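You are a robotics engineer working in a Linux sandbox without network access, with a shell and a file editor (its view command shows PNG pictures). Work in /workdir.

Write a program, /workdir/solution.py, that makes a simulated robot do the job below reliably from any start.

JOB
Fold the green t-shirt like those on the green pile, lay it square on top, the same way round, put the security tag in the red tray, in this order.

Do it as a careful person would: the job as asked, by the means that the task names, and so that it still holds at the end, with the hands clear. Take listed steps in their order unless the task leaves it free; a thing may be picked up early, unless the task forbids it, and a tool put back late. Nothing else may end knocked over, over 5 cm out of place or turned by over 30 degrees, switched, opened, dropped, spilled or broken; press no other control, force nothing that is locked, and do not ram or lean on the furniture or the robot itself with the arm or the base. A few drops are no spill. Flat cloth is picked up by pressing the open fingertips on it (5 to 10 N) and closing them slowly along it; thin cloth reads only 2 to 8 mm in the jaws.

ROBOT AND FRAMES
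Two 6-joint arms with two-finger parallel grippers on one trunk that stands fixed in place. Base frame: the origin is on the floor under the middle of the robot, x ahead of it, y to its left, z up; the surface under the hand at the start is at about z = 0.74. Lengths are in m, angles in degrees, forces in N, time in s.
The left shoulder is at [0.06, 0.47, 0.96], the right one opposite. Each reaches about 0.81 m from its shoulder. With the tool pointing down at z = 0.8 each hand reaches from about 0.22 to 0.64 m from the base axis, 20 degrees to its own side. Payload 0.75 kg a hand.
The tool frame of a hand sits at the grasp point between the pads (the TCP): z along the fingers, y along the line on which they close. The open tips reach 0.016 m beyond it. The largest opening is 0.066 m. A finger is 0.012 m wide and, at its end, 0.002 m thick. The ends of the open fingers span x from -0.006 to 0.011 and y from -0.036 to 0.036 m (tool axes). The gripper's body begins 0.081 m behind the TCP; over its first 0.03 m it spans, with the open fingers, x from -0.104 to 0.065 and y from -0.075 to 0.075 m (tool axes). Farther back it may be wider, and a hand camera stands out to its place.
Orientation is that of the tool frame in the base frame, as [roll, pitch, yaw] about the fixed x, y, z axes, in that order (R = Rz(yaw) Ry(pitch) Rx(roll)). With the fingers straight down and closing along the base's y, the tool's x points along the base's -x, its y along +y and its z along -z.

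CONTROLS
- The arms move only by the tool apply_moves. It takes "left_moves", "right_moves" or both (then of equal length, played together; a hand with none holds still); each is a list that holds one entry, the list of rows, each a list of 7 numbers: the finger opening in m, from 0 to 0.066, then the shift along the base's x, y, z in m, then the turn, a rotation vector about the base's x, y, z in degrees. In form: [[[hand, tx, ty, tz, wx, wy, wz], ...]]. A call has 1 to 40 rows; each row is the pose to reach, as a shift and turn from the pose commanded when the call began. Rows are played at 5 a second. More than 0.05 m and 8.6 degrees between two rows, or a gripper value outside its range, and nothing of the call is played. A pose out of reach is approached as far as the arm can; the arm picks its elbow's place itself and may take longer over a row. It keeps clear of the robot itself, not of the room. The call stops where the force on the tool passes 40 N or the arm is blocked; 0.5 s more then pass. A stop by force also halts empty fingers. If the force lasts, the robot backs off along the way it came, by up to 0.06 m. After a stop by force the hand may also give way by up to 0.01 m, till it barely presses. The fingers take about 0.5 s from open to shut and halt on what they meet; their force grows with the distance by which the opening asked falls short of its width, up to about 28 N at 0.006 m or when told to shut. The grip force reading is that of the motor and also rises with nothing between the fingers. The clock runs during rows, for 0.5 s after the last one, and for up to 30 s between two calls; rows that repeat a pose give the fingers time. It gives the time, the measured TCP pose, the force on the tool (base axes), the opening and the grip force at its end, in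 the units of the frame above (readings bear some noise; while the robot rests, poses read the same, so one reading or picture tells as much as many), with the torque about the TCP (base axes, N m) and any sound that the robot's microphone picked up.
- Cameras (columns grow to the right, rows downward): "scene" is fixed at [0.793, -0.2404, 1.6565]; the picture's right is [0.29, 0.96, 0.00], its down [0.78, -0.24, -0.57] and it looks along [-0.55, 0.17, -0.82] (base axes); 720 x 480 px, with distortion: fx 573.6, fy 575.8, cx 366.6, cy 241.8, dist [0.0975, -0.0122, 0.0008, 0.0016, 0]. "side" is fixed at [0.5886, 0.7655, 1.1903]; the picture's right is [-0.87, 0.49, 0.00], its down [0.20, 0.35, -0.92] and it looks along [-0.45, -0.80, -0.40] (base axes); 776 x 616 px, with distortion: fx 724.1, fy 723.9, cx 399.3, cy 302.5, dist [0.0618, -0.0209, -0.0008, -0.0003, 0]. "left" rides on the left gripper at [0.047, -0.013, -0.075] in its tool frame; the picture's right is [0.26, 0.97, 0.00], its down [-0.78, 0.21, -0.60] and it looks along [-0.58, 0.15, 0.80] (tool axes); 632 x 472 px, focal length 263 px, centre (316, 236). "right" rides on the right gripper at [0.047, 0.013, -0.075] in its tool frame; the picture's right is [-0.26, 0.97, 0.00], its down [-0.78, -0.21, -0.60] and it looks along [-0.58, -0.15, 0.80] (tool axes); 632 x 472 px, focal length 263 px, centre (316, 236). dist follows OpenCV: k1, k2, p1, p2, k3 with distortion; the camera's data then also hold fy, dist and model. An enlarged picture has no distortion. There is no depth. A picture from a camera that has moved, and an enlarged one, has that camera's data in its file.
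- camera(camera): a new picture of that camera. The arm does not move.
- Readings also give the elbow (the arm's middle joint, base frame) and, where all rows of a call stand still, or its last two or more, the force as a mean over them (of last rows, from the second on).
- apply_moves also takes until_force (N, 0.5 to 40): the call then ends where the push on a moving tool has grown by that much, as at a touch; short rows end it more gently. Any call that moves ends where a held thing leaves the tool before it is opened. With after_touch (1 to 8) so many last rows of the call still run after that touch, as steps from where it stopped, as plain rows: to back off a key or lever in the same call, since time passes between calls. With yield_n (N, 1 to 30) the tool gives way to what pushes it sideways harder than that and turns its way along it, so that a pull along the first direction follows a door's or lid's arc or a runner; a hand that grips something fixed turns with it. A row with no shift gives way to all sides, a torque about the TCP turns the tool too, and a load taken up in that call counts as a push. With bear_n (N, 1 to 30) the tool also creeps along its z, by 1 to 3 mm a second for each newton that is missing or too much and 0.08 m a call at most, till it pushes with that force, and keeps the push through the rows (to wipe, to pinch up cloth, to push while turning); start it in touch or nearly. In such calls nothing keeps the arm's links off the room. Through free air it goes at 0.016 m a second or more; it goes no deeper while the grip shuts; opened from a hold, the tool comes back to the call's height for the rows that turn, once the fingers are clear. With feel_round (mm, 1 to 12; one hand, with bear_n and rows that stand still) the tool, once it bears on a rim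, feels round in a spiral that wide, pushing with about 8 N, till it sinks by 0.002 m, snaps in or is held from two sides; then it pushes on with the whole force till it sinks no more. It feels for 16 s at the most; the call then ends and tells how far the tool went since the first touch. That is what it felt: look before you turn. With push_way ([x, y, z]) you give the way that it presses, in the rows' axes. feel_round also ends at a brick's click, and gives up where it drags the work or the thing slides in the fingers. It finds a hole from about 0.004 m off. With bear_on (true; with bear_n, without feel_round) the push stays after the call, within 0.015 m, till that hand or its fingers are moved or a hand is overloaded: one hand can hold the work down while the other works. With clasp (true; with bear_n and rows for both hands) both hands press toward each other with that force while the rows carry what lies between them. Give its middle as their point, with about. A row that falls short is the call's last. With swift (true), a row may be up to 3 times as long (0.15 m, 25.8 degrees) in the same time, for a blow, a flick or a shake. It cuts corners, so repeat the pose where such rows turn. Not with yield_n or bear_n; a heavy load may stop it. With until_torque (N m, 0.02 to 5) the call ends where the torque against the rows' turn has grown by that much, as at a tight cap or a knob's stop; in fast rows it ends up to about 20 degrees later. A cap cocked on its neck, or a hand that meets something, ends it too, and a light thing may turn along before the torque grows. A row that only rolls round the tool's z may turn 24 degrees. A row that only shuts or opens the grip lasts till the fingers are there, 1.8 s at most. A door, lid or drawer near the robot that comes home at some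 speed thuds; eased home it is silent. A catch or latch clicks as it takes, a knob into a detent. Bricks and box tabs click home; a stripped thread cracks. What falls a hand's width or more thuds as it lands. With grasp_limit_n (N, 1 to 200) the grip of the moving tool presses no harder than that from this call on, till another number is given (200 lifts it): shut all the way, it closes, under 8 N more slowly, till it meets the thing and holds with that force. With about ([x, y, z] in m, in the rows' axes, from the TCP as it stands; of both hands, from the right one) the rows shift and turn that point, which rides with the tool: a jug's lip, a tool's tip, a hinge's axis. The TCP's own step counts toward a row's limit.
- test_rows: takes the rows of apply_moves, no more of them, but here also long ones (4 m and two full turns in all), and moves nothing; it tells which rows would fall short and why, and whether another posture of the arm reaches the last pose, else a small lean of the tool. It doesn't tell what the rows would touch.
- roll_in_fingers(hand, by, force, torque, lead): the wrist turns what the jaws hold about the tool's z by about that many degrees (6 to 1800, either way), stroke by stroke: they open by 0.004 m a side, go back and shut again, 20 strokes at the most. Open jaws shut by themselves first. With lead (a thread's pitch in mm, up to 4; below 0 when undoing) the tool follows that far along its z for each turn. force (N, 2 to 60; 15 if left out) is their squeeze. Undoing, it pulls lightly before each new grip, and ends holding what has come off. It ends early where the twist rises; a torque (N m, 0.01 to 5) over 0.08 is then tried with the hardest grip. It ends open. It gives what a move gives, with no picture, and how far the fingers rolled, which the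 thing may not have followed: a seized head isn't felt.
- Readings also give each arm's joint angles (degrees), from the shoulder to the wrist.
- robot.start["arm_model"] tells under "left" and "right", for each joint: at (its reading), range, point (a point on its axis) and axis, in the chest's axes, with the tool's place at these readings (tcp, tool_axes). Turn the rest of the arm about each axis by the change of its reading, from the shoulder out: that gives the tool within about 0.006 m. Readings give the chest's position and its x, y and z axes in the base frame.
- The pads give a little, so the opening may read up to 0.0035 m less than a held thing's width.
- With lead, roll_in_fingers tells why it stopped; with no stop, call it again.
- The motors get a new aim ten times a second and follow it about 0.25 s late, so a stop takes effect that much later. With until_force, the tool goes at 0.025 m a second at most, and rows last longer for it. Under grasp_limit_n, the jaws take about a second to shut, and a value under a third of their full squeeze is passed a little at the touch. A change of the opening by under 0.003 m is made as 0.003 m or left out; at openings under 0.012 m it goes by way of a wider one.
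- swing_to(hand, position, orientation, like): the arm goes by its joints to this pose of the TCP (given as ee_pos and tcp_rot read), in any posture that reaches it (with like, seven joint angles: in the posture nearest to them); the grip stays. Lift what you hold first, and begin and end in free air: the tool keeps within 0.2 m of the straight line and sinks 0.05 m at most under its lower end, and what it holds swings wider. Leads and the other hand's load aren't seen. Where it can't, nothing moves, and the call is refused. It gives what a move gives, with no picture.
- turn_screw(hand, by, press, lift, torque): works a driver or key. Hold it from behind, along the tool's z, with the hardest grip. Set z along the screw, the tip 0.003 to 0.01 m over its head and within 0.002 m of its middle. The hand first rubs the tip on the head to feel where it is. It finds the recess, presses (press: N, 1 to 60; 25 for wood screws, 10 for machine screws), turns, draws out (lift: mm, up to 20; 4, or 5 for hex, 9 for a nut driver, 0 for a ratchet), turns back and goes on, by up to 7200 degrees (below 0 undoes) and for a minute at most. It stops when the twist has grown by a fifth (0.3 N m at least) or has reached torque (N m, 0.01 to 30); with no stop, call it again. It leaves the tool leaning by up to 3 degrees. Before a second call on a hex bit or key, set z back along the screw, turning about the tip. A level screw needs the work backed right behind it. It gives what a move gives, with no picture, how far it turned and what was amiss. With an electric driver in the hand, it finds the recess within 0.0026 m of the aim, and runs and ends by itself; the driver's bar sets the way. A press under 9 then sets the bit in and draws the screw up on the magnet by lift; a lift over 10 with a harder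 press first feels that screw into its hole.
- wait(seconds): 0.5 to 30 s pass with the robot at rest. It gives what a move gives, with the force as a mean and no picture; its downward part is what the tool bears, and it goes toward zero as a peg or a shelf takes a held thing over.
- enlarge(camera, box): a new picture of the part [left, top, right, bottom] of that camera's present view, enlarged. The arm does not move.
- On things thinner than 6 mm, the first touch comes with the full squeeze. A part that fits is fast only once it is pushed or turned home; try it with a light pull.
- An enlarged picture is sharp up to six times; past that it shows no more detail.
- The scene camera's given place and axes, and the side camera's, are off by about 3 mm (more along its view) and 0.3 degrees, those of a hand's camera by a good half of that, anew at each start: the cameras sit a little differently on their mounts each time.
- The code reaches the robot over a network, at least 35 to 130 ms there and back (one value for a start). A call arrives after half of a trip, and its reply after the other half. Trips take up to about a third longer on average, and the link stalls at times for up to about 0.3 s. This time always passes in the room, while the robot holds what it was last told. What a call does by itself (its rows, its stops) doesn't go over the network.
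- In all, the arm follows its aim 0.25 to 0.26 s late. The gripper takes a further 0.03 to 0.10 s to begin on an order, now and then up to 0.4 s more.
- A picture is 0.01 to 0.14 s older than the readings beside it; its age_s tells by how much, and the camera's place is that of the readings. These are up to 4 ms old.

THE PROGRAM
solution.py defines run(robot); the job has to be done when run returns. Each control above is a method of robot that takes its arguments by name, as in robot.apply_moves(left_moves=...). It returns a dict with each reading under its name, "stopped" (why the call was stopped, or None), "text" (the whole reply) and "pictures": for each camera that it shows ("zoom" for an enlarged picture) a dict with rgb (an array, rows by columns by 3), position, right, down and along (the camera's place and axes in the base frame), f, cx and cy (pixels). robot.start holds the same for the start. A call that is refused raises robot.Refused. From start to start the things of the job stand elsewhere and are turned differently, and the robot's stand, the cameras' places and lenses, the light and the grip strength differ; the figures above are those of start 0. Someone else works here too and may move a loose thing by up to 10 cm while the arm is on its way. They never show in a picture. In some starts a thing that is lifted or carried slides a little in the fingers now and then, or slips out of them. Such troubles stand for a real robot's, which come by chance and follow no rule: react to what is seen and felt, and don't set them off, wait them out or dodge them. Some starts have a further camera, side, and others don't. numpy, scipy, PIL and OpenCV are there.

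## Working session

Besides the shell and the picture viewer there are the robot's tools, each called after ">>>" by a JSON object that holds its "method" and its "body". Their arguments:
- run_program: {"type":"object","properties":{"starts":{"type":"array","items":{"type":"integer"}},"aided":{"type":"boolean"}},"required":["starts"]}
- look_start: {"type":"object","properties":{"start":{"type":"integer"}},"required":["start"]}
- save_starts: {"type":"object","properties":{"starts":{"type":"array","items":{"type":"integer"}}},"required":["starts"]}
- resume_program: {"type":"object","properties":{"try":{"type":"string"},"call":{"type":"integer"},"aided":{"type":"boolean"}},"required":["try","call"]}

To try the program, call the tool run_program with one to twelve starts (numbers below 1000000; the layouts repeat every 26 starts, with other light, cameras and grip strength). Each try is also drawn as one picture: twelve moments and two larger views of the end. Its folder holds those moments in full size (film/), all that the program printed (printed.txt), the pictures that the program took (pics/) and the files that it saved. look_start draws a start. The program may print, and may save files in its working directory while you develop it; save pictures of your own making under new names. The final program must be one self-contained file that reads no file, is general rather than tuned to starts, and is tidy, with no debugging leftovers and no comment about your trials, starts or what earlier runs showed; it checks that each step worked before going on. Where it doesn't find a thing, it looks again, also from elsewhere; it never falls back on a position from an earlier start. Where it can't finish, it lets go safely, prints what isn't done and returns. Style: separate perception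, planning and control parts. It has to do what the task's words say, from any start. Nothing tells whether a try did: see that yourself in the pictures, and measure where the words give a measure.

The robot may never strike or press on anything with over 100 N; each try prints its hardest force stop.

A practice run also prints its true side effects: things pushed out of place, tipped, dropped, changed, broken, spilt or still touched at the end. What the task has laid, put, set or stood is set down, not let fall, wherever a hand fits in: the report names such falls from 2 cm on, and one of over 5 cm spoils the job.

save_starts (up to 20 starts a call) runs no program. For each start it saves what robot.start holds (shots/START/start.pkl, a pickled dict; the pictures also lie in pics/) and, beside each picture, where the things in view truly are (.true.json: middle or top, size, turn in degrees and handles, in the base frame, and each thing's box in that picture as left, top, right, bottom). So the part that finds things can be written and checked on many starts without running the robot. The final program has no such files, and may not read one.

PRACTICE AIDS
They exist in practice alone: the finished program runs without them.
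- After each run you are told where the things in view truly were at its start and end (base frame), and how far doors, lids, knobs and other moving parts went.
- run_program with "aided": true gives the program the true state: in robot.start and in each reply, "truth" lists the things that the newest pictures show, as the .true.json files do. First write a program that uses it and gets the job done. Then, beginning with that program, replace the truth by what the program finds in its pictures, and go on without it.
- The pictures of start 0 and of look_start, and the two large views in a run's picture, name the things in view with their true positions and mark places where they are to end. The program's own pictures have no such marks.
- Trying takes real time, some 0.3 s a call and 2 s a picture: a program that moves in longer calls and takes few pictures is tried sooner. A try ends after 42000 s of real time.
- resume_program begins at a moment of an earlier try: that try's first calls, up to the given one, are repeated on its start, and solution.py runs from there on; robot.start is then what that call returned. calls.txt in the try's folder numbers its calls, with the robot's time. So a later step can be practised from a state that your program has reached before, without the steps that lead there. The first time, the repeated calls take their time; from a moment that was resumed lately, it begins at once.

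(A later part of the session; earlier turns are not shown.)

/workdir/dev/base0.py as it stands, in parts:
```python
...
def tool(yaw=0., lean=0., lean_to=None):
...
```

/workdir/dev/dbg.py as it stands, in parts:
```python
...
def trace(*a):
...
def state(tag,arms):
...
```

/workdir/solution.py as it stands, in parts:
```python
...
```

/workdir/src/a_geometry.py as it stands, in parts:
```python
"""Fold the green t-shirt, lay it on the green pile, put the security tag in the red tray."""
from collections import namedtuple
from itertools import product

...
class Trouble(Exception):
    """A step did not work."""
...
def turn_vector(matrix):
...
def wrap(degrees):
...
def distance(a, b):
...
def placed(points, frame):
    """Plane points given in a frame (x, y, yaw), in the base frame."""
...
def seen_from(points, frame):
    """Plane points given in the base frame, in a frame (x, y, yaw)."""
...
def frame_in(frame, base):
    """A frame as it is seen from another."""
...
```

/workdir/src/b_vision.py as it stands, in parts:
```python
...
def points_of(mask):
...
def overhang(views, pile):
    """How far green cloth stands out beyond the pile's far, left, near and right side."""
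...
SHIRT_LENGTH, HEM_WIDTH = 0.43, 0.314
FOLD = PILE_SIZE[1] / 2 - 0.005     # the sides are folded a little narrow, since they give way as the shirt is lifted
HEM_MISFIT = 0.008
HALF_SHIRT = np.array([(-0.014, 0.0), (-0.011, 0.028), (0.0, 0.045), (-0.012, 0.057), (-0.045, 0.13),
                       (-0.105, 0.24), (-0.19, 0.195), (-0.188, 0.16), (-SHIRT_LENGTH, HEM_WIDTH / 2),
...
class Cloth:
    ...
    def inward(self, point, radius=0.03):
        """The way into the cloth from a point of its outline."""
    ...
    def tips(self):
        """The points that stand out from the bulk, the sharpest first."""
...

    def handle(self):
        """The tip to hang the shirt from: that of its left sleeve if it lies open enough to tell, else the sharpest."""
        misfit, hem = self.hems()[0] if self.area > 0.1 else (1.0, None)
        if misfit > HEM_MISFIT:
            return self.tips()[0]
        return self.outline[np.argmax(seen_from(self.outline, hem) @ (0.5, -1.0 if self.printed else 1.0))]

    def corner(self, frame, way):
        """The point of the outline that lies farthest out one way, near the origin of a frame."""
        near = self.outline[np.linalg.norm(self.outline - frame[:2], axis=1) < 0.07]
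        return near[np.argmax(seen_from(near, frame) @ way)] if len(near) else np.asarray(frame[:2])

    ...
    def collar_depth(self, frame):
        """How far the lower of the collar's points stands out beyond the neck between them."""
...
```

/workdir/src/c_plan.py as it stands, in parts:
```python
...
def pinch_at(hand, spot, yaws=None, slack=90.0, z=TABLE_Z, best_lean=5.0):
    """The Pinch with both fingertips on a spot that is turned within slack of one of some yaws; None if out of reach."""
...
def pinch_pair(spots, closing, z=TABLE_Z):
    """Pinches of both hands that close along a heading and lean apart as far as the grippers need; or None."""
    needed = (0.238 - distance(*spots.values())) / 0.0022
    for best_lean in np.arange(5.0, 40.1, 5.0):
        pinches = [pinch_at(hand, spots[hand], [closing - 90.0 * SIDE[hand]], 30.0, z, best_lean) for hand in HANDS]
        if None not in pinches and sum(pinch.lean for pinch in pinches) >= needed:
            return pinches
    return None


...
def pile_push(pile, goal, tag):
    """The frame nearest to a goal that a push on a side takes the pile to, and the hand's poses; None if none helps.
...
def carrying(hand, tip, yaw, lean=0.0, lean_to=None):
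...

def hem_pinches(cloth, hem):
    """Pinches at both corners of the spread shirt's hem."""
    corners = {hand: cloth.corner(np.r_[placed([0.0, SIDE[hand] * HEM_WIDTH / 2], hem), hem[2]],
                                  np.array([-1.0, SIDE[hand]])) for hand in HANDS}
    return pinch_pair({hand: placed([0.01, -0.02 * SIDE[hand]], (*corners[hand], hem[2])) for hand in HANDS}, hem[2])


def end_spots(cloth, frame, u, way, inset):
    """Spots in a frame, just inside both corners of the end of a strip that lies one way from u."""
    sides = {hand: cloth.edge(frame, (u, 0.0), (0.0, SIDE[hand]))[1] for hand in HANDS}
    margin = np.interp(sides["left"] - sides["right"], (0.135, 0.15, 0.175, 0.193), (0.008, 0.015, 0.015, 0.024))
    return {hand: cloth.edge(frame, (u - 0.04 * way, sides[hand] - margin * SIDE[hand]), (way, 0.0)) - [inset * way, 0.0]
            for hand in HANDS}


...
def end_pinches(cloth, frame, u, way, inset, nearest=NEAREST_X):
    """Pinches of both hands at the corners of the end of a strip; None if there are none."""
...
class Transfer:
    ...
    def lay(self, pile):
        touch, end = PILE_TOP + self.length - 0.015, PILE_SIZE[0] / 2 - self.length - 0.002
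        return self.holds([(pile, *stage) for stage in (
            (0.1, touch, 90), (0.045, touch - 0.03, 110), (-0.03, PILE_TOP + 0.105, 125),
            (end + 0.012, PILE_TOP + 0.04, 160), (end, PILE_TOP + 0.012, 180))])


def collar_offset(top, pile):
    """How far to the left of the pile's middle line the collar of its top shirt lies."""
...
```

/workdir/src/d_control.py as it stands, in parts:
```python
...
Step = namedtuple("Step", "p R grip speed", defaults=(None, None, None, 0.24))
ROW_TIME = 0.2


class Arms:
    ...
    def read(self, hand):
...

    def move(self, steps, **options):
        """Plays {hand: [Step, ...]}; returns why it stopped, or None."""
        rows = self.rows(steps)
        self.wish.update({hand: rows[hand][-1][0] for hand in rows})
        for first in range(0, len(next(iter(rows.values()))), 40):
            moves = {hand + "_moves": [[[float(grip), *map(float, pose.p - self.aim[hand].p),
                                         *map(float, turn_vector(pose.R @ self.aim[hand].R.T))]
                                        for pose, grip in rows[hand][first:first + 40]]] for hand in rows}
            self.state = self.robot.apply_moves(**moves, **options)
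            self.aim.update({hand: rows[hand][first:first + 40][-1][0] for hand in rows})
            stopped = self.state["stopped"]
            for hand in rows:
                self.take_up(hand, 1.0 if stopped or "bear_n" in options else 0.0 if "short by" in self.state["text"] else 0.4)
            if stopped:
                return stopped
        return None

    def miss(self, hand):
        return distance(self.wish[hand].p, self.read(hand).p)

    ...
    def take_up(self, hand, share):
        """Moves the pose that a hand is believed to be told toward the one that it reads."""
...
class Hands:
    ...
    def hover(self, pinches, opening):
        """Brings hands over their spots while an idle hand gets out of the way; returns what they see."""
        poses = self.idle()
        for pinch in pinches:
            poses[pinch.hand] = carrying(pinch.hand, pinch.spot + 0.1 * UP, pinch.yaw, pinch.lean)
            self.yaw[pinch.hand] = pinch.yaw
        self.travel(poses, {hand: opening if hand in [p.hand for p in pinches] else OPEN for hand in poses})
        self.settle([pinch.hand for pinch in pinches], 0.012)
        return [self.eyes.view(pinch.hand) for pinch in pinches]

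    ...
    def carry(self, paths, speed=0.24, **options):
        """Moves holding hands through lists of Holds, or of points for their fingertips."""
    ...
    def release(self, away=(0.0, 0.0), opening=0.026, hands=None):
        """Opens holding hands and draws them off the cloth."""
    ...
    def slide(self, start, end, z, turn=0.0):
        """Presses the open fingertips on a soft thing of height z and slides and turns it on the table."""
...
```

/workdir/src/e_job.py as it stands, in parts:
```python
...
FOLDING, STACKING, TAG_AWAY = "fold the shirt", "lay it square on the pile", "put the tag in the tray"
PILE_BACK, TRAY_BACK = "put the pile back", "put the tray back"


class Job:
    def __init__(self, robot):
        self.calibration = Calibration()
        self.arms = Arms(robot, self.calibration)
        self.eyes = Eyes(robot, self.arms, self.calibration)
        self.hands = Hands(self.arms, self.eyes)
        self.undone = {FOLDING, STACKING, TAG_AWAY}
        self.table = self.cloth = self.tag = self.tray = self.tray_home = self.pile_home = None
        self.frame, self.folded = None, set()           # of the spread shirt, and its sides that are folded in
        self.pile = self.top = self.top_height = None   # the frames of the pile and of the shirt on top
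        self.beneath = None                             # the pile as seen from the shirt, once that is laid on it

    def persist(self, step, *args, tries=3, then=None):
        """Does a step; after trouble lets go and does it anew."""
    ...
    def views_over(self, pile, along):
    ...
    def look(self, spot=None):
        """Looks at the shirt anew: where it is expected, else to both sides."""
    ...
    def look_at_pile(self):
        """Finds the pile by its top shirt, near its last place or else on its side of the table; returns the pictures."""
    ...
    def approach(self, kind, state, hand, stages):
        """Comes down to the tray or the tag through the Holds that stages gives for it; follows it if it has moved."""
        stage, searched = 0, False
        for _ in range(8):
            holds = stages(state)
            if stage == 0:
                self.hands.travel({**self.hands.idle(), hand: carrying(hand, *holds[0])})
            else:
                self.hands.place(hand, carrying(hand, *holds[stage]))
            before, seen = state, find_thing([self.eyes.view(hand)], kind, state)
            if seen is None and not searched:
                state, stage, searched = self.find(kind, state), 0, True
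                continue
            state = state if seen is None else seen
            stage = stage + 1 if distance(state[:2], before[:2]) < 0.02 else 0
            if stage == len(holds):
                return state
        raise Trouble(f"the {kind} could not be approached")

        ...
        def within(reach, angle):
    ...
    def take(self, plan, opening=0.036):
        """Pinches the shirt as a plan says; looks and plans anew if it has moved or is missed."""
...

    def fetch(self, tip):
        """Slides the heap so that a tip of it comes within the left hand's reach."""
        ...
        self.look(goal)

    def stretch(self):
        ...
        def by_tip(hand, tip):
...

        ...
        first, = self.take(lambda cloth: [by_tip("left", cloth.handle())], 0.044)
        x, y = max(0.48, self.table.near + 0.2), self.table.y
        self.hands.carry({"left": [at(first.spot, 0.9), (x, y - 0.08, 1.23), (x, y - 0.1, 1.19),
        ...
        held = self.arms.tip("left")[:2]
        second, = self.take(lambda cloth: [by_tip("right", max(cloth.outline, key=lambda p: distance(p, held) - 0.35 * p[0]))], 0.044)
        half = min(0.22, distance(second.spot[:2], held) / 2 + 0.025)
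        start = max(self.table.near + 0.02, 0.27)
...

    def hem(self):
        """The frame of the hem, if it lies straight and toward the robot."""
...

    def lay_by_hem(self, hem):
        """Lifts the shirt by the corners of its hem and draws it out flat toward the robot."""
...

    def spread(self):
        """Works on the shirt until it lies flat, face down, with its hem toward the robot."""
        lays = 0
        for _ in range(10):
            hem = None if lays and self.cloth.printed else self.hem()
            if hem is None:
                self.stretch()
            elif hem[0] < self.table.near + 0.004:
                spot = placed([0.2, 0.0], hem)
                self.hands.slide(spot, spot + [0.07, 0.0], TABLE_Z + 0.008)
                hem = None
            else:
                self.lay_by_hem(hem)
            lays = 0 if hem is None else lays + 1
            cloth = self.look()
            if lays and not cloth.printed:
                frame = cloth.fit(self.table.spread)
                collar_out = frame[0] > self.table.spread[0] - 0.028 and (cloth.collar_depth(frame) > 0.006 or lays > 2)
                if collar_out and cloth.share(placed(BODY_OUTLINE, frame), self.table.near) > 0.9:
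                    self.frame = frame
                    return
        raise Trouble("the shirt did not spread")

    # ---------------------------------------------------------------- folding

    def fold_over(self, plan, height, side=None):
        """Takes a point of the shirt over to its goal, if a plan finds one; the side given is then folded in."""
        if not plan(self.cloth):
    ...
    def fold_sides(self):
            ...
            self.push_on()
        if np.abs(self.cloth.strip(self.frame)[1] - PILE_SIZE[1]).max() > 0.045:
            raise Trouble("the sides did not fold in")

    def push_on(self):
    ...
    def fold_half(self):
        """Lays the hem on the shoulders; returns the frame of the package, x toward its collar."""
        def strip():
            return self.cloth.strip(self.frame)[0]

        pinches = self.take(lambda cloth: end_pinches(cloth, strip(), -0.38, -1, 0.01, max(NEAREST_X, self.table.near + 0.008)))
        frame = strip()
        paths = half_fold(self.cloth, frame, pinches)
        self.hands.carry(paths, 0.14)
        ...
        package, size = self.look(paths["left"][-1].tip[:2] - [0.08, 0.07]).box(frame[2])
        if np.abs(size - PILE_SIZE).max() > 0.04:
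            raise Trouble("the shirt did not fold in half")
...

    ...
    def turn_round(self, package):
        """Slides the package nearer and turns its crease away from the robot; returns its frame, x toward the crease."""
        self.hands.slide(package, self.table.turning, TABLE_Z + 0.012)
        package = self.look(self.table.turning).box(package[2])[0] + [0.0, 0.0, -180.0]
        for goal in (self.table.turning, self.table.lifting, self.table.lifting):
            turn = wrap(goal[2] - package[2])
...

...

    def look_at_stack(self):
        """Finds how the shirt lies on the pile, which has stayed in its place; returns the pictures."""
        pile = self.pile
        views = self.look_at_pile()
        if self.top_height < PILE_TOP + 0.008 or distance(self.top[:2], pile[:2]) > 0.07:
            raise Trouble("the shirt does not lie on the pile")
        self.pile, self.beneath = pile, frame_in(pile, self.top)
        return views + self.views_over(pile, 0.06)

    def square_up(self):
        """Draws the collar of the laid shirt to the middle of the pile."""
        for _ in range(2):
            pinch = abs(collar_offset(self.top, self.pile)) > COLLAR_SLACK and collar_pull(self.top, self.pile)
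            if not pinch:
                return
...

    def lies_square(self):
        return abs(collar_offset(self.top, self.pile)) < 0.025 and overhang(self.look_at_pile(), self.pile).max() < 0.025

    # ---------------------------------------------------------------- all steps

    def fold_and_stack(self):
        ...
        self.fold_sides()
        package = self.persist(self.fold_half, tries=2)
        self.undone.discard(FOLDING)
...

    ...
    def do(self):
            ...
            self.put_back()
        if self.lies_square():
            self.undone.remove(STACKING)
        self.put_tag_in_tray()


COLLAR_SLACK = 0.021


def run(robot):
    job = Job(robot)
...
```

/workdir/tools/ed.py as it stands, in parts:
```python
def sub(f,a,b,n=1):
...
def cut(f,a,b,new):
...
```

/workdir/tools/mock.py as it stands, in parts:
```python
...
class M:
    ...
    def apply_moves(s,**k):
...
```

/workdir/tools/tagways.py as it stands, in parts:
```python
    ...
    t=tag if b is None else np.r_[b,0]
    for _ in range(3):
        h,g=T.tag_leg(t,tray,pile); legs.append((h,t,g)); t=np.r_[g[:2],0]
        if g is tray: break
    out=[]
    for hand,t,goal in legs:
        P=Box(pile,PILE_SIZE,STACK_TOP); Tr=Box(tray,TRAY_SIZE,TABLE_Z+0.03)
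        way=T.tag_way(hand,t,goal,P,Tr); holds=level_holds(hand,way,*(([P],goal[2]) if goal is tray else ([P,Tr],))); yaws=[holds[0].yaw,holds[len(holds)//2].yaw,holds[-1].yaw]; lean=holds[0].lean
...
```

View /workdir/view/a.png

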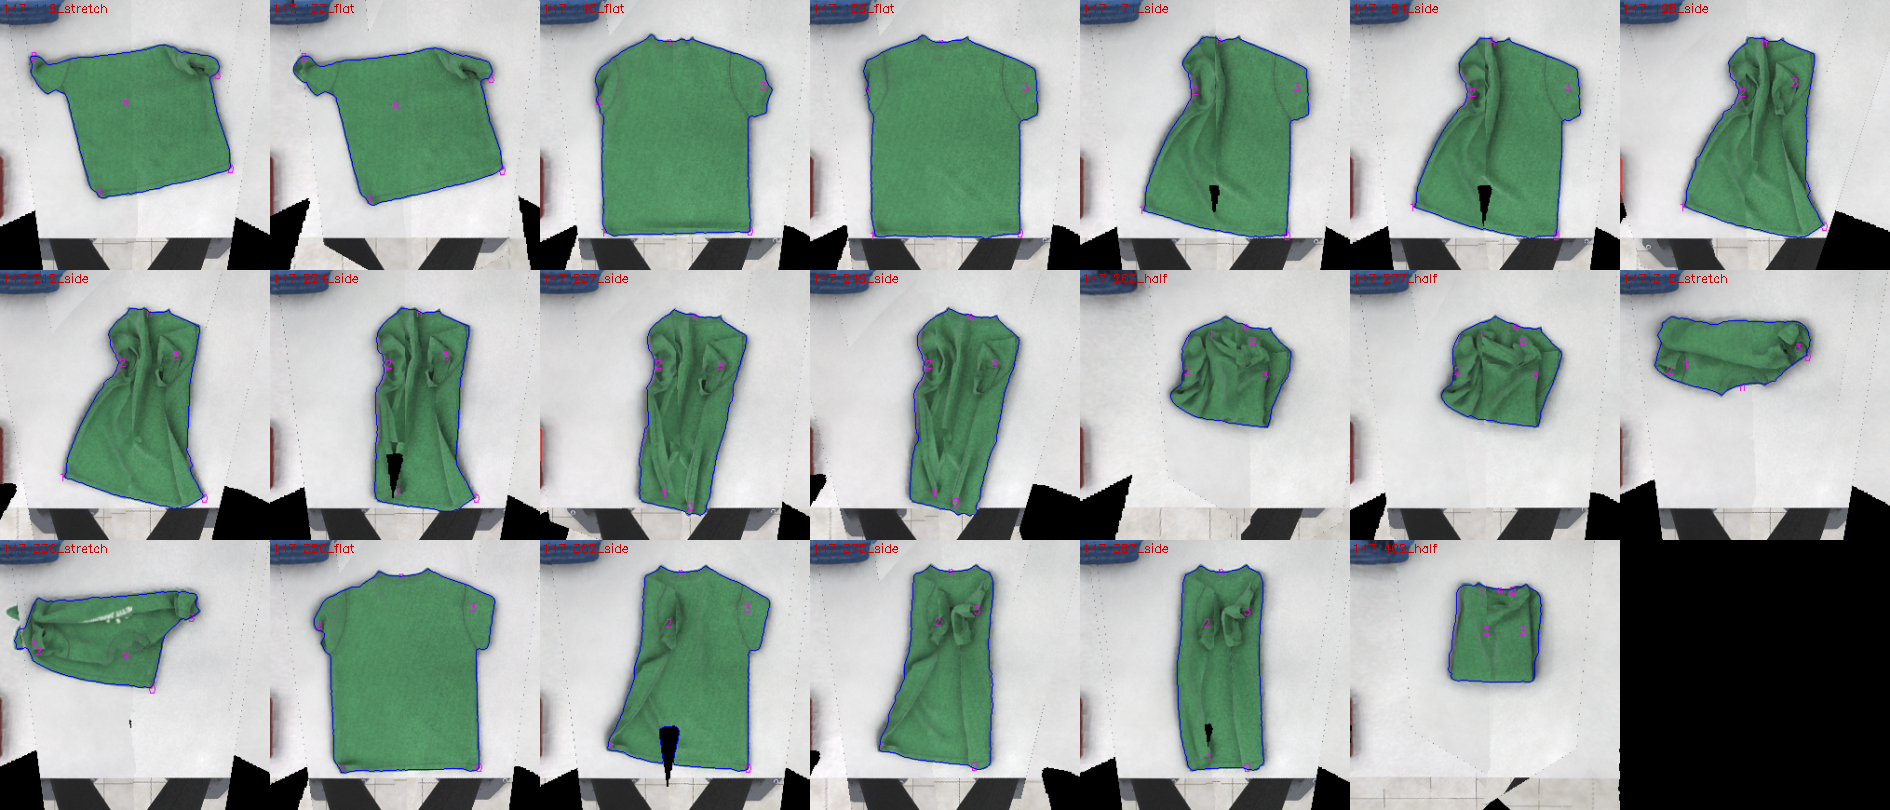

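```bash
cd /workdir && for d in runs/02[1-4]_*; do echo -n "$(basename $d | sed 's/_start/ /') "; grep -o "== \(fetch\|stretch\|flat\|side\|half\|turn\|drape\)" $d/trace.txt | awk '{printf "%s", ($2=="fetch"?"F":$2=="stretch"?"S":$2=="flat"?"l":$2=="side"?"|":$2=="half"?"h":$2=="turn"?"t":"d")}'; echo; done | column -c 200
```

```text
bash: column: command not found
```

```bash
cd /workdir && python3 tools/seq.py 024_start148 230 fetch,stretch,flat,half; grep "slide\|==" runs/024_start148/trace.txt | cut -c1-120 | grep -A1 fetch | grep slide
```

```text
[250 463s 3178r] slide [0.497 0.021] [0.629 0.242] 0.765
[280 528s 3605r] slide [0.527 0.021] [0.367 0.158] 0.765
[310 589s 4028r] slide [0.525 0.038] [0.395 0.237] 0.765
[396 736s 4725r] slide [0.456 0.015] [0.5   0.324] 0.765
[426 806s 5045r] slide [0.501 0.041] [0.629 0.29 ] 0.765
[489 942s 5657r] slide [ 0.464 -0.01 ] [0.53  0.315] 0.765
[532 1026s 6040r] slide [0.478 0.   ] [0.358 0.247] 0.765
```

View /workdir/view/a.png

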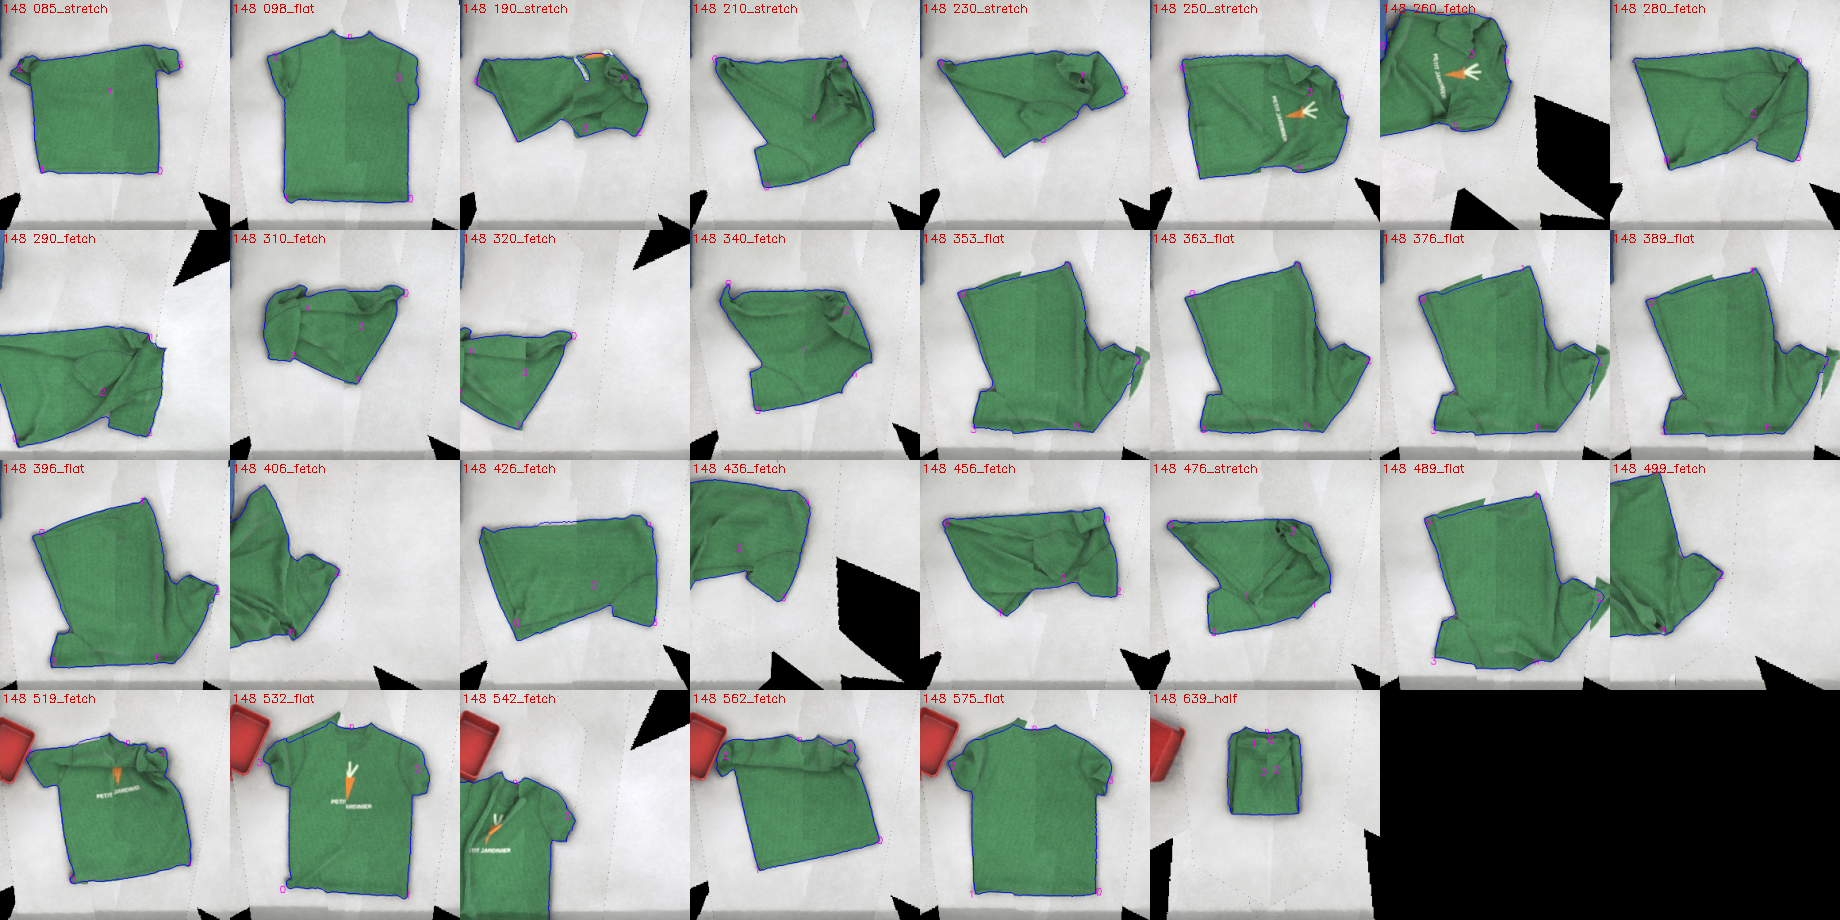

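```bash
cd /workdir && for d in runs/02[1-4]_*; do echo -n "$(basename $d | sed 's/.*_start//'):"; grep -o "== \(fetch\|stretch\|flat\|side\|half\|turn\|drape\)" $d/trace.txt | awk '{printf "%s", ($2=="fetch"?"F":$2=="stretch"?"S":$2=="flat"?"l":$2=="side"?"|":$2=="half"?"h":$2=="turn"?"t":"d")}'; echo -n "  "; done; echo; for d in runs/02[1-4]_*; do grep -A1 "== fetch" $d/trace.txt | grep slide | head -1 | cut -d']' -f2-4; done | tr '\n' ';'; grep -v "^      own\|true \[" runs/024_start142/trace.txt | cut -c1-170 | grep -A22 -m1 "== turn"
```

```text
53:Slll|htd  54:SFl|htd  55:Sl|htd  59:Sl|htd  60:Sll|hhtd  64:Sl|htd  67:SFl|htd  69:SFl|hhtd  72:Sl|htd  75:SFl|htd  76:Sll|htd  77:Sl|htd  78:Sl|htd  82:SFl|htd  83:SFSl|htd  84:Sll|htd  87:SFl|htd  88:Sl|htd  89:SFl|htd  91:SFl|htd  92:Sll|htd  94:Sl|htd  96:Sl|htd  97:Sl|htd  105:Sl|htd  110:Sl|htd  111:Sl|htd  113:SFll|htd  117:SFl|htd  118:Sl|htd  119:SFl|htd  123:Sl|htd  124:Sl|htd  125:Slll|htd  126:Sl|htd  127:SFl|htd  130:Sl|htd  132:SFl|htd  133:Sl|htd  134:SFl|htd  135:SFl|htd  138:Sl|htd  140:Sl|htd  141:SFl|htd  142:Sl|htSFSFlSFSFl|htd  146:Sll|htd  147:SFSll|hhSSl|hhtd  148:Sl|SSSSSFSFSFlllSFSFSlSFlSFl|htd  
 slide [ 0.475 -0.197] [ 0.457 -0.107] 0.765; slide [ 0.604 -0.137] [ 0.474 -0.066] 0.765; slide [ 0.539 -0.217] [ 0.375 -0.053] 0.765; slide [ 0.477 -0.224] [ 0.399 -0.076] 0.765; slide [ 0.418 -0.193] [ 0.392 -0.077] 0.765; slide [ 0.521 -0.124] [ 0.445 -0.071] 0.765; slide [ 0.523 -0.246] [ 0.441 -0.108] 0.765; slide [ 0.509 -0.12 ] [ 0.407 -0.051] 0.765; slide [ 0.471 -0.163] [ 0.405 -0.058] 0.765; slide [ 0.521 -0.245] [ 0.441 -0.109] 0.765; slide [ 0.474 -0.161] [ 0.406 -0.058] 0.765; slide [ 0.605 -0.136] [ 0.473 -0.063] 0.765; slide [ 0.476 -0.223] [ 0.396 -0.075] 0.765; slide [ 0.475 -0.2  ] [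 0.459 -0.112] 0.765; slide [ 0.418 -0.197] [ 0.39  -0.075] 0.765; slide [ 0.521 -0.126] [ 0.443 -0.071] 0.765; slide [ 0.507 -0.12 ] [ 0.403 -0.049] 0.765; slide [0.543 0.045] [0.419 0.114] 0.765; slide [ 0.54  -0.217] [ 0.378 -0.061] 0.765; slide [0.497 0.021] [0.629 0.242] 0.765;[164 259s 1590r] == turn
[164 259s 1590r] slide [ 0.579  0.008 -0.256] [  0.465   0.145 -38.   ] 0.752
[165 263s 1592r] NOTE s far as the arm can: row 14 (row 14: the arm is stretched; short by 0.024 m and 3.0 degrees)
[167 267s 1620r] NOTE n: row 8 (row 8: joint 2 at its end (1 is at the shoulder); short by 0.01 m and 4.0 degrees)
[168 268s 1642r] slid l[0.519 0.089 0.841] w65.5/0 Fz1.0 r[ 0.343 -0.377  1.051] w65.7/0 Fz1.6 
[169 272s 1644r] NOTE s far as the arm can: row 14 (row 14: the arm is stretched; short by 0.024 m and 6.0 degrees)
[172 273s 1646r] FAR left [ 0.01  -0.024 -0.043] [0.47 0.34 1.12]
[172 273s 1646r] FAR right [-0.008 -0.021 -0.047] [ 0.46 -0.05  1.13]
[175 275s 1650r] seen l[0.469 0.335 1.116] w65.5/0 Fz4.7 r[ 0.469 -0.045  1.103] w65.7/0 Fz-4.3 
[175 275s 1650r] box [0.546 0.049 1.744] [0.219 0.177]
[175 275s 1650r] slide [   0.546    0.049 -178.256] [  0.465   0.145 -38.   ] 0.752 151.47683140921328
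[175 275s 1650r] LETGO <run_path>.Trouble: a thing to be slid is out of reach
[182 281s 1657r] seen l[0.49  0.206 1.104] w65.5/0 Fz8.1 r[ 0.488 -0.179  1.104] w65.7/0 Fz3.6 
[182 281s 1657r] dock [ 0.425 -0.19  18.   ]
[182 281s 1657r] == stretch
[182 281s 1657r] == fetch
[182 281s 1657r] slide [0.543 0.045] [0.419 0.114] 0.765
[186 291s 1743r] slid l[0.415 0.121 0.829] w65.5/0 Fz-5.2 r[ 0.328 -0.401  1.071] w65.7/0 Fz2.8 
[192 297s 1750r] seen l[0.423 0.304 1.111] w65.5/0 Fz5.6 r[ 0.422 -0.075  1.1  ] w65.7/0 Fz7.9 
[194 301s 1753r] pinch left [0.339 0.176 0.74 ] -47 5
[196 310s 1905r] pinched True l[0.34  0.176 0.743] w6.5/12 Fz9.3 r[ 0.33  -0.399  1.07 ] w65.7/0 Fz2.4 
[197 316s 2013r] carried l[0.516 0.283 0.798] w6.3/10 Fz2.1 r[ 0.33  -0.399  1.07 ] w65.7/0 Fz2.8 
[199 318s 2048r] seen l[0.515 0.283 0.798] w6.3/10 Fz2.2 r[ 0.366 -0.147  1.084] w65.7/0 Fz-6.9 
```

```bash
cd /workdir && cat runs/02[2-4]_*/trace.txt | grep "TEXT" | sed 's/.*TEXT //; s/joints allow.*//; s/[0-9.]\+/N/g' | sort | uniq -c | sort -rn | cut -c1-330 | head; cat runs/025_start0/printed.txt | cut -c1-260 | head -30; python3 - <<'EOF'
import glob,re,collections
c=collections.Counter()
for f in glob.glob('/workdir/runs/02[34]_*/trace.txt'):
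    st='survey'; prev=''
    L=open(f).read().split('\n')
    for i,l in enumerate(L):
        m=re.search(r'== (\w+)',l)
        if m: st=m.group(1)
        if 'NOTE' in l:
            nxt=next((x.split()[3] for x in L[i+1:] if x.startswith('[') and x.split()[3] not in('NOTE','FAR','TEXT')),'')
            why=re.search(r'row \d+: ([^;(]*)',l); by=re.search(r'short by ([\d.]+)',l)
            c[(st,nxt,why and why.group(1))]+=1
for k,v in c.most_common(24): print(v,k)
EOF
```

```text
      4 left hand out of reach, approached as far as the arm can: row N (row N: the arm is stretched; short by N m and N degrees) left 
      3 right hand out of reach, approached as far as the arm can: row N (row N: the arm is stretched; short by N m and N degrees) left 
      3 left hand out of reach, approached as far as the arm can: row N (row N: joint N at its end (N is at the shoulder); short by N m and N degrees) left 
      2 time_s: N left_ee_pos: [N, N, N] left_tcp_rot: [N, N, N] left_wrist_force: [-N, N, N] left_wrist_torque: [-N, -N, N] left_width: N left_gripper_force: N left_joint angles: [N, N, N, N, N, N, -
      1 time_s: N left_ee_pos: [N, N, N] left_tcp_rot: [N, N, N] left_wrist_force: [-N, N, N] left_wrist_torque: [-N, -N, -N] left_width: N left_gripper_force: N left_joint angles: [N, N, N, N, -N, N, 
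still 0.8 [0.34  0.092 0.97 ] [ 0.308 -0.174  1.099] None []
['stopped', 'text', 'time_s', 'chest position', 'chest axes', 'truth', 'pictures']
out and back 2.6 [0.482 0.093 0.971] [ 0.309 -0.221  1.096] None ['left hand out of reach, approached as far as the arm can: row 5 (row 5: the arm is stretched; short by 0.008 m and 0.0 degrees)']
still 3.5 [0.482 0.093 0.97 ] [ 0.308 -0.221  1.096] None []
on 4 4.3 [0.482 0.093 0.969] [ 0.308 -0.221  1.096] None ['left hand out of reach, approached as far as the arm can: row 1 (row 1: the arm is stretched; short by 0.039 m and 0.0 degrees)']
on 4 5.0 [0.482 0.093 0.969] [ 0.308 -0.221  1.096] None ['left hand out of reach, approached as far as the arm can: row 1 (row 1: the arm is stretched; short by 0.041 m and 0.0 degrees)']
back 4 6.2 [0.442 0.092 0.956] [ 0.308 -0.221  1.096] None []
back 4 7.2 [0.401 0.092 0.96 ] [ 0.308 -0.221  1.096] None []
slow out and back 9.6 [0.482 0.094 0.974] [ 0.308 -0.222  1.096] None ['left hand out of reach, approached as far as the arm can: row 9 (row 9: the arm is stretched; short by 0.009 m and 0.0 degrees)']
back 4 10.7 [0.441 0.096 0.958] [ 0.308 -0.221  1.096] None []
11 ('side', 'seen', 'joint 5 at its end ')
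8 ('stretch', 'seen', 'the arm is stretched')
8 ('fetch', 'seen', 'the arm is stretched')
7 ('side', 'seen', 'the arm is stretched')
4 ('stretch', 'seen', 'joint 5 at its end ')
2 ('half', 'seen', 'joint 2 at its end ')
2 ('half', 'seen', 'the arm is stretched')
2 ('turn', 'slid', 'the arm is stretched')
1 ('half', 'carried', 'joint 2 at its end ')
1 ('half', 'pinched', "the arm would meet the robot's body")
1 ('side', 'pinch', 'joint 3 at its end ')
1 ('stretch', 'seen', 'joint 2 at its end ')
1 ('back', 'pile', 'joint 5 at its end ')
1 ('side', 'seen', 'joint 2 at its end ')
1 ('turn', 'slid', 'joint 2 at its end ')
1 ('turn', 'seen', 'the arm is stretched')
1 ('side', 'pinch', 'the arm is stretched')
1 ('stretch', 'pinch', 'the arm is stretched')
```

```bash
cd /workdir && grep -h "robot's body" runs/02[34]_*/trace.txt | cut -c1-250 | head -2; cat tools/corn.py; python3 tools/corn.py 024 | cut -c1-250
```

```text
[168 284s 1340r] NOTE arm can: row 4 (row 4: the arm would meet the robot's body; short by 0.015 m and 0.0 degrees)
"""corn.py RUN: hem corners (u,v mm) in the strip, at the half pinch, in the package, hanging, laid"""
import sys,re,glob,ast,numpy as np
def sf(p,f):
    c,s=np.cos(np.radians(f[2])),np.sin(np.radians(f[2])); d=np.array(p[:2])-f[:2]; return np.round(1000*np.array([c*d[0]+s*d[1],-s*d[0]+c*d[1]])).astype(int)
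fl=lambda s:np.array(s.split(),float)
for d in sorted(glob.glob(f'/workdir/runs/{sys.argv[1]}_*'),key=lambda d:int(d.split('start')[-1])):
    T=open(d+'/trace.txt').read().replace('\n      own',' own')
    if '== drape' not in T: continue
    own=lambda t,k,i=-1:[ast.literal_eval(x) for x in re.findall(r'\] '+k+r'.* own (\[.*?\]) (\[.*?\])',t)[i]]
    a=T.split('== half')[0]; f=fl(re.findall(r'strip \[(.*?)\]',a)[-1]); o=[sf(p,f) for p in own(a,'seen')]
    b=T.split('== drape')[0]; g=fl(re.findall(r'box \[(.*?)\]',b)[-1]); q=[sf(p,g) for p in own(b,'seen')]; size=fl(re.findall(r'box \[.*?\] \[(.*?)\]',b)[-1])
    h=ast.literal_eval(re.search(r'HANG (\{.*\})',T)[1]); m=re.search(r'JUDGE drape.* neck (\[.*?\]) own (\[\[.*?\]\])',T); l=ast.literal_eval(m[2])
    s=lambda v:','.join(str(x) for x in v)
    print(d.split('start')[-1],'strip',s(o[0]),s(o[1]),'pack',s((1000*size).astype(int)),s(q[0]),s(q[1]),'hands',*map(s,h['hands']),'hang',s(h['own'][0]),s(h['own'][1]),'n',s(h['neck']),'laid',s(l[0]),s(l[1]),'n',m[1])
130 strip -412,-25 -422,24 pack 217,170 -79,13 -71,-63 hands 148,67,213 154,-67,212 hang 133,26,48 137,-56,50 n 167,21,4 laid 51,53 44,-52 n [106, 18]
132 strip -447,-58 -414,11 pack 214,185 -108,30 -57,-102 hands 150,73,214 155,-63,210 hang 127,55,24 139,-94,63 n 156,22,10 laid 70,81 37,-73 n [101, 19]
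133 strip -440,-30 -409,24 pack 224,173 -97,27 -59,-67 hands 150,73,217 156,-68,225 hang 131,41,42 141,-51,60 n 171,-8,10 laid 59,54 20,-65 n [102, -35]
134 strip -424,-11 -416,3 pack 212,172 -99,20 -63,-53 hands 151,69,208 154,-66,212 hang 134,46,23 151,-42,43 n 165,16,4 laid 77,55 50,-55 n [108, 8]
135 strip -448,-38 -416,16 pack 218,176 -111,32 -77,-56 hands 153,73,210 156,-73,209 hang 147,59,13 153,-26,39 n 179,4,3 laid 73,100 53,-34 n [104, -25]
138 strip -442,-65 -430,16 pack 229,180 -83,50 -61,-26 hands 150,74,228 153,-71,225 hang 125,53,49 153,-34,67 n 172,3,8 laid 49,92 22,-44 n [110, -16]
140 strip -414,-14 -421,12 pack 217,177 -79,6 -53,-64 hands 151,73,214 153,-71,207 hang 142,27,36 147,-69,74 n 181,-11,10 laid 53,55 19,-56 n [95, -13]
141 strip -430,-55 -420,22 pack 221,182 -86,31 -71,-65 hands 151,71,217 156,-74,220 hang 133,40,44 138,-78,56 n 172,-23,11 laid 44,69 20,-73 n [99, -8]
142 strip -407,-29 -419,28 pack 231,177 -69,39 -43,-51 hands 150,74,226 157,-71,233 hang 141,39,66 146,-32,85 n 171,-12,11 laid 15,69 -12,-44 n [100, -3]
146 strip -442,-53 -405,18 pack 221,175 -103,25 -70,-25 hands 149,69,212 155,-66,223 hang 126,34,24 127,-40,69 n 170,-8,12 laid 62,76 21,-32 n [96, -1]
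147 strip -413,-25 -402,24 pack 213,185 -105,22 -88,-38 hands 153,77,204 153,-71,213 hang 139,39,10 139,-77,37 n 173,-6,7 laid 90,63 55,-69 n [101, -4]
148 strip -411,-37 -413,9 pack 218,180 -72,16 -68,-28 hands 151,71,215 157,-75,221 hang 147,33,33 148,-54,50 n 175,-11,7 laid 63,55 21,-59 n [104, -12]
```

```bash
cd /workdir && python3 - <<'EOF'
import glob,re
for f in sorted(glob.glob('/workdir/runs/02[1-4]_*/trace.txt')):
    T=open(f).read(); parts=T.split('== flat')[1:]
    if len(parts)>1: print(f.split('start')[1].split('/')[0],[(re.findall(r'share ([\d.]+)',p.split('==')[0]) or ['-'])[0] for p in parts],end='; ')
EOF
sed -n 1,200p tools/mock.py | grep -n "text\|short" | head
```

```text
53 ['0.974', '0.974', '0.981']; 60 ['0.983', '0.995']; 76 ['0.938', '0.995']; 84 ['0.985', '0.989']; 92 ['0.986', '0.995']; 113 ['0.916', '0.985']; 125 ['0.994', '0.987', '0.993']; 142 ['0.981', '-', '0.994']; 146 ['0.983', '0.985']; 147 ['0.986', '0.994', '0.984']; 148 ['0.982', '0.884', '0.874', '0.881', '0.902', '-', '0.981']; 34:        return dict(s.s,stopped=None,time_s=s.t,text='')
35:    def wait(s,seconds): s.t+=seconds; return dict(s.s,stopped=None,time_s=s.t,text='')
```

```bash
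cd /workdir && python3 - <<'EOF'
import glob,re
v=[]
for f in sorted(glob.glob('/workdir/runs/02[1-4]_*/trace.txt')):
    T=open(f).read().split('== side')[0]
    v.append(float(re.findall(r'share ([\d.]+)',T)[-1]))
print(sorted(v)[:8])
EOF
cat > /tmp/e2.py <<'EOF'
exec(open('/workdir/tools/ed.py').read())
sub(A,'from collections import namedtuple\n','import re\nfrom collections import namedtuple\n')
# --- short rows
cut(C,'''    def move(self, steps, **options):''','''    def miss(self, hand):''','''    def move(self, steps, **options):
        """Plays {hand: [Step, ...]}, and goes on after rows that fall short; returns why it stopped, or None."""
        rows = self.rows(steps)
        self.wish.update({hand: rows[hand][-1][0] for hand in rows})
        stopped = short = None
        while not stopped and all(rows.values()):
            moves = {hand + "_moves": [[[float(grip), *map(float, pose.p - self.aim[hand].p),
                                         *map(float, turn_vector(pose.R @ self.aim[hand].R.T))]
                                        for pose, grip in rows[hand][:MOST_ROWS]]] for hand in rows}
            self.state = self.robot.apply_moves(**moves, **options)
            stopped, short = self.state["stopped"], re.search(r"out of reach\\D*(\\d+)", self.state["text"])
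            played = max(int(short[1]), 1) if short else MOST_ROWS
            self.aim.update({hand: rows[hand][:played][-1][0] for hand in rows})
            rows = {hand: rows[hand][played:] for hand in rows}
        for hand in rows:
            self.take_up(hand, 1.0 if stopped or "bear_n" in options else 0.0 if short else 0.4)
        return stopped

''')
sub(C,'ROW_TIME = 0.2\n','ROW_TIME, MOST_ROWS = 0.2, 40\n')
sub(C,'''            poses[pinch.hand] = carrying(pinch.hand, pinch.spot + 0.1 * UP, pinch.yaw, pinch.lean)
''','''            above = pinch.spot + 0.06 * UP - 0.04 * tool(pinch.yaw, pinch.lean)[:, 2]
            poses[pinch.hand] = carrying(pinch.hand, above, pinch.yaw, pinch.lean)
''')
# --- lay
sub(P,'PILE_TOP + self.length - 0.015, PILE_SIZE[0] / 2 - self.length - 0.002','PILE_TOP + self.length - 0.015, 0.015 - self.length / 2')
sub(V,'FOLD = PILE_SIZE[1] / 2 - 0.005  ','FOLD = PILE_SIZE[1] / 2 - 0.0035 ')
sub(P,'''        pinches = [pinch_at(hand, spots[hand], [closing - 90.0 * SIDE[hand]], 30.0, z, best_lean) for hand in HANDS]
''','''        pinches = [pinch_at(hand, spots[hand], [closing - turn * SIDE[hand] for turn in turns], 30.0, z, best_lean) for hand in HANDS]
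''')
sub(P,'''/ 0.0022
''','''/ 0.0022
    turns = (90.0,) if needed > 0.0 else (90.0, -90.0)
''')
# --- handle
cut(V,'    def handle(self):','    def corner(self','''    def handle(self, rank):
        """The tip to hang the shirt from: that of its left sleeve if it lies open enough to tell, else one by its rank."""
        misfit, hem = self.hems()[0] if self.area > 0.1 else (1.0, None)
        if misfit > HEM_MISFIT:
            return self.tips().take(rank, axis=0, mode="wrap")
        return self.outline[np.argmax(seen_from(self.outline, hem) @ (0.5, -1.0 if self.printed else 1.0))]

''')
cut(J,'    def fetch(self, tip):','        x, y = max(0.48, self.table.near + 0.2), self.table.y','''    def fetch(self, handle):
        """Brings the tip that a handle picks within the left hand's reach; returns the handle that picks it there.

        A heap is slid; a shirt that is too wide for that is drawn by the tip."""
        shift = [max(0.5, self.table.near + 0.22), self.table.y + 0.05] - handle(self.cloth)
        if self.cloth.outline[:, 1].max() + shift[1] < self.table.y + 0.27:
            spot = points_of(self.cloth.field < 0.8 * self.cloth.field.min()).mean(0)
            self.hands.slide(spot, spot + shift, TABLE_Z + 0.025)
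            self.look(spot + shift)
            return handle
        hand = min(HANDS, key=lambda hand: distance(handle(self.cloth), SHOULDER[hand][:2]))
        if hand == "left":
            return handle
        pinch, = self.take(lambda cloth: [tip_pinch(cloth, hand, handle(cloth))], 0.044)
        x, y = max(self.table.near + 0.04, 0.32), self.table.y
        self.hands.carry({hand: [at(pinch.spot, 0.9), (0.56, y - 0.12, 1.2), (0.58, y - 0.12, 1.16), (x + 0.12, y - 0.04, 0.95),
                                 (x, y + 0.04, 0.765)]})
        self.hands.release(opening=0.04)
        self.look()
        return lambda cloth: min(cloth.tips(), key=lambda tip: distance(tip, (x - 0.01, y + 0.05)))

    def stretch(self, rank):
        """Hangs the shirt from a tip, takes the tip farthest from that too, and lays it out between them."""
        def handle(cloth):
            return cloth.handle(rank)

        first = tip_pinch(self.cloth, "left", handle(self.cloth))
        fetched = self.fetch(handle) if first is None or first.lean > 30.0 else handle
        first, = self.take(lambda cloth: [tip_pinch(cloth, "left", fetched(cloth))], 0.044)
''')
sub(J,'''        second, = self.take(lambda cloth: [by_tip("right", max(cloth.outline, key=lambda p: distance(p, held) - 0.35 * p[0]))], 0.044)
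''','''        second, = self.take(lambda cloth: [tip_pinch(cloth, "right", cloth.trailing(held))], 0.044)
''')
sub(V,'''    def corner(self, frame, way):''','''    def trailing(self, held):
        """The point of the outline farthest from where the shirt is held, rather one near the robot."""
        return max(self.outline, key=lambda point: distance(point, held) - 0.35 * point[0])

    def corner(self, frame, way):''')
sub(P,'''def hem_pinches(cloth, hem):''','''def tip_pinch(cloth, hand, tip):
    return pinch_at(hand, tip + 0.012 * cloth.inward(tip))


def hem_pinches(cloth, hem):''')
sub(P,'''def end_spots(cloth''','''def hem_to_lift(cloth):
    """The frame of the hem, if it lies straight and toward the robot, or to one side where both hands reach it."""
    hems = [hem for misfit, hem in cloth.hems() if misfit < HEM_MISFIT]
    facing = [hem for hem in hems if abs(wrap(hem[2])) < 40.0]
    return next(iter(facing or [hem for hem in hems[:1] if abs(wrap(hem[2])) < 110.0 and hem_pinches(cloth, hem)]), None)


def end_spots(cloth''')
cut(J,'    def hem(self):','    def lay_by_hem(self','')
cut(J,'    def spread(self):','    # ---------------------------------------------------------------- folding','''    def spread(self):
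        """Works on the shirt until it lies flat, face down, with its hem toward the robot."""
        lays, amiss = 0, False
        for _ in range(10):
            hem = None if amiss else hem_to_lift(self.cloth)
            if hem is None:
                self.stretches += 1
                self.stretch(max(self.stretches - 2, 0) % 3)
            elif hem[0] < self.table.near + 0.004:
                spot = placed([0.2, 0.0], hem)
                self.hands.slide(spot, spot + [0.07, 0.0], TABLE_Z + 0.008)
                hem = None
            else:
                self.lay_by_hem(hem)
            cloth = self.look()
            lays, amiss = 0 if hem is None else lays + 1, False
            if lays:
                frame = cloth.fit(self.table.spread)
                share = cloth.share(placed(BODY_OUTLINE, frame), self.table.near)
                collar_out = frame[0] > self.table.spread[0] - 0.028 and (cloth.collar_depth(frame) > 0.006 or lays > 2)
                amiss = cloth.printed or share < 0.905 or lays > 3
                if not amiss and collar_out and share > 0.94:
                    self.frame = frame
                    return
        raise Trouble("the shirt did not spread")

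''')
sub(J,'''        self.beneath = None  ''','''        self.stretches = 0                              # later ones try other tips of the shirt
        self.beneath = None  ''')
sub(J,'''        self.frame, self.folded = None, set()
        self.look()''','''        self.frame, self.folded, self.stretches = None, set(), 0
        self.look()''')
# --- strip checks
sub(J,'''        if np.abs(self.cloth.strip(self.frame)[1] - PILE_SIZE[1]).max() > 0.045:
            raise Trouble("the sides did not fold in")
''','''
    def strip(self):
        """The frame of the strip that the side folds have left."""
        frame, widths = self.cloth.strip(self.frame)
        if widths.min() < 0.115 or widths.max() > PILE_SIZE[1] + 0.04:
            raise Trouble("the shirt does not lie as a strip")
        return frame
''')
sub(J,'''        def strip():
            return self.cloth.strip(self.frame)[0]

        pinches = self.take(lambda cloth: end_pinches(cloth, strip(), -0.38, -1, 0.01, max(NEAREST_X, self.table.near + 0.008)))
        frame = strip()
''','''        pinches = self.take(lambda cloth: end_pinches(cloth, self.strip(), -0.38, -1, 0.01, max(NEAREST_X, self.table.near + 0.008)))
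        frame = self.strip()
''')
sub(J,'if np.abs(size - PILE_SIZE).max() > 0.04:','if np.abs(size + SETTLING - PILE_SIZE).max() > 0.028:')
sub(V,'HEM_MISFIT = 0.008\n','SETTLING = 0.006                    # a package grows by so much as it is laid on the pile\nHEM_MISFIT = 0.008\n')
sub(J,'self.persist(self.fold_half, tries=2)','self.persist(self.fold_half, then=self.look)')
sub(J,'''        self.hands.slide(package, self.table.turning, TABLE_Z + 0.012)
        package = self.look(self.table.turning).box(package[2])[0] + [0.0, 0.0, -180.0]
''','''        for _ in range(3):
            if distance(package[:2], self.table.turning[:2]) > 0.04:
                self.hands.slide(package, self.table.turning, TABLE_Z + 0.012)
                package = self.look(self.table.turning).box(package[2])[0]
        package = package - [0.0, 0.0, 180.0]
''')
# --- pile pushes
sub(J,'''        for _ in range(8):
            push = None if within(0.02, 12.0) else pile_push(self.pile, goal, self.tag)
''','''        for count in range(8):
            push = None if within(0.02 + 0.002 * count, 12.0 + count) else pile_push(self.pile, goal, self.tag)
''')
# --- squareness
cut(J,'    def look_at_stack(self):','    def square_up(self):','''    def look_at_stack(self):
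        """Finds how the shirt lies on the pile, which has stayed in its place, and whether that is square."""
        pile = self.pile
        views = self.look_at_pile()
        if self.top_height < PILE_TOP + 0.008 or distance(self.top[:2], pile[:2]) > 0.07:
            raise Trouble("the shirt does not lie on the pile")
        self.pile, self.beneath = pile, frame_in(pile, self.top)
        views += self.views_over(pile, 0.06)
        self.undone.add(STACKING)
        if max(abs(collar_offset(self.top, pile)), overhang(views, pile).max()) < 0.025:
            self.undone.remove(STACKING)
        return views

''')
cut(J,'    def lies_square(self):','    # ---------------------------------------------------------------- all steps','')
sub(J,'''        if self.lies_square():
            self.undone.remove(STACKING)
''','')
sub(J,'''COLLAR_SLACK = 0.021


''','')
sub(J,'''"put the tray back"
''','''"put the tray back"
COLLAR_SLACK = 0.019        # so far the laid shirt's collar may lie off the pile's middle line
''')
EOF
cat tools/ed.py; python3 /tmp/e2.py; grep -h "STACK" runs/024_*/trace.txt | cut -d']' -f2- | awk 'NR%4==1' | head -14
```

```text
[0.918, 0.939, 0.949, 0.956, 0.96, 0.964, 0.964, 0.966]
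def sub(f,a,b,n=1):
    s=open(f).read(); assert s.count(a)>=1,(f,a[:60]); open(f,'w').write(s.replace(a,b) if n==0 else s.replace(a,b,n))
def cut(f,a,b,new):
    s=open(f).read(); i=s.index(a); j=s.index(b,i) if b else len(s); open(f,'w').write(s[:i]+new+s[j:])
A,V,P,C,J=[f'/workdir/src/{n}.py' for n in ('a_geometry','b_vision','c_plan','d_control','e_job')]
 STACK [0.017 0.009 4.   ] collar 0.017 over [0.001 0.006 0.009 0.001] h 0.832
 STACK [0.014 0.013 4.   ] collar 0.021 over [-0.008  0.008  0.009 -0.007] h 0.838
 STACK [ 0.017 -0.004 -3.   ] collar -0.01 over [-0.003  0.002  0.006  0.004] h 0.84
 STACK [ 0.02  -0.004 -2.   ] collar -0.008 over [-0.001 -0.006  0.017  0.003] h 0.84
 STACK [0.019 0.003 0.   ] collar 0.003 over [-0.     0.001  0.006  0.003] h 0.832
 STACK [0.019 0.003 0.   ] collar 0.003 over [-0.001  0.001  0.008  0.002] h 0.83
 STACK [ 0.017 -0.017 -2.   ] collar -0.021 over [-0.001  0.005  0.008  0.013] h 0.83
 STACK [ 0.016 -0.016 -6.   ] collar -0.028 over [-0.     0.004  0.017  0.014] h 0.84
 STACK [ 0.019 -0.014 -7.   ] collar -0.028 over [-0.002  0.009  0.015  0.008] h 0.836
 STACK [ 0.011 -0.008 -4.   ] collar -0.016 over [-0.004  0.005  0.025  0.013] h 0.833
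 STACK [ 0.011 -0.008 -4.   ] collar -0.016 over [-0.008 -0.     0.022  0.013] h 0.833
 STACK [ 0.008 -0.005 -4.   ] collar -0.013 over [-0.011  0.002  0.025  0.001] h 0.833
 STACK [ 0.018 -0.001 -3.   ] collar -0.007 over [-0.003  0.004  0.003  0.001] h 0.827
 STACK [ 0.018 -0.001 -3.   ] collar -0.007 over [-0.002  0.003  0.004 -0.002] h 0.827
```

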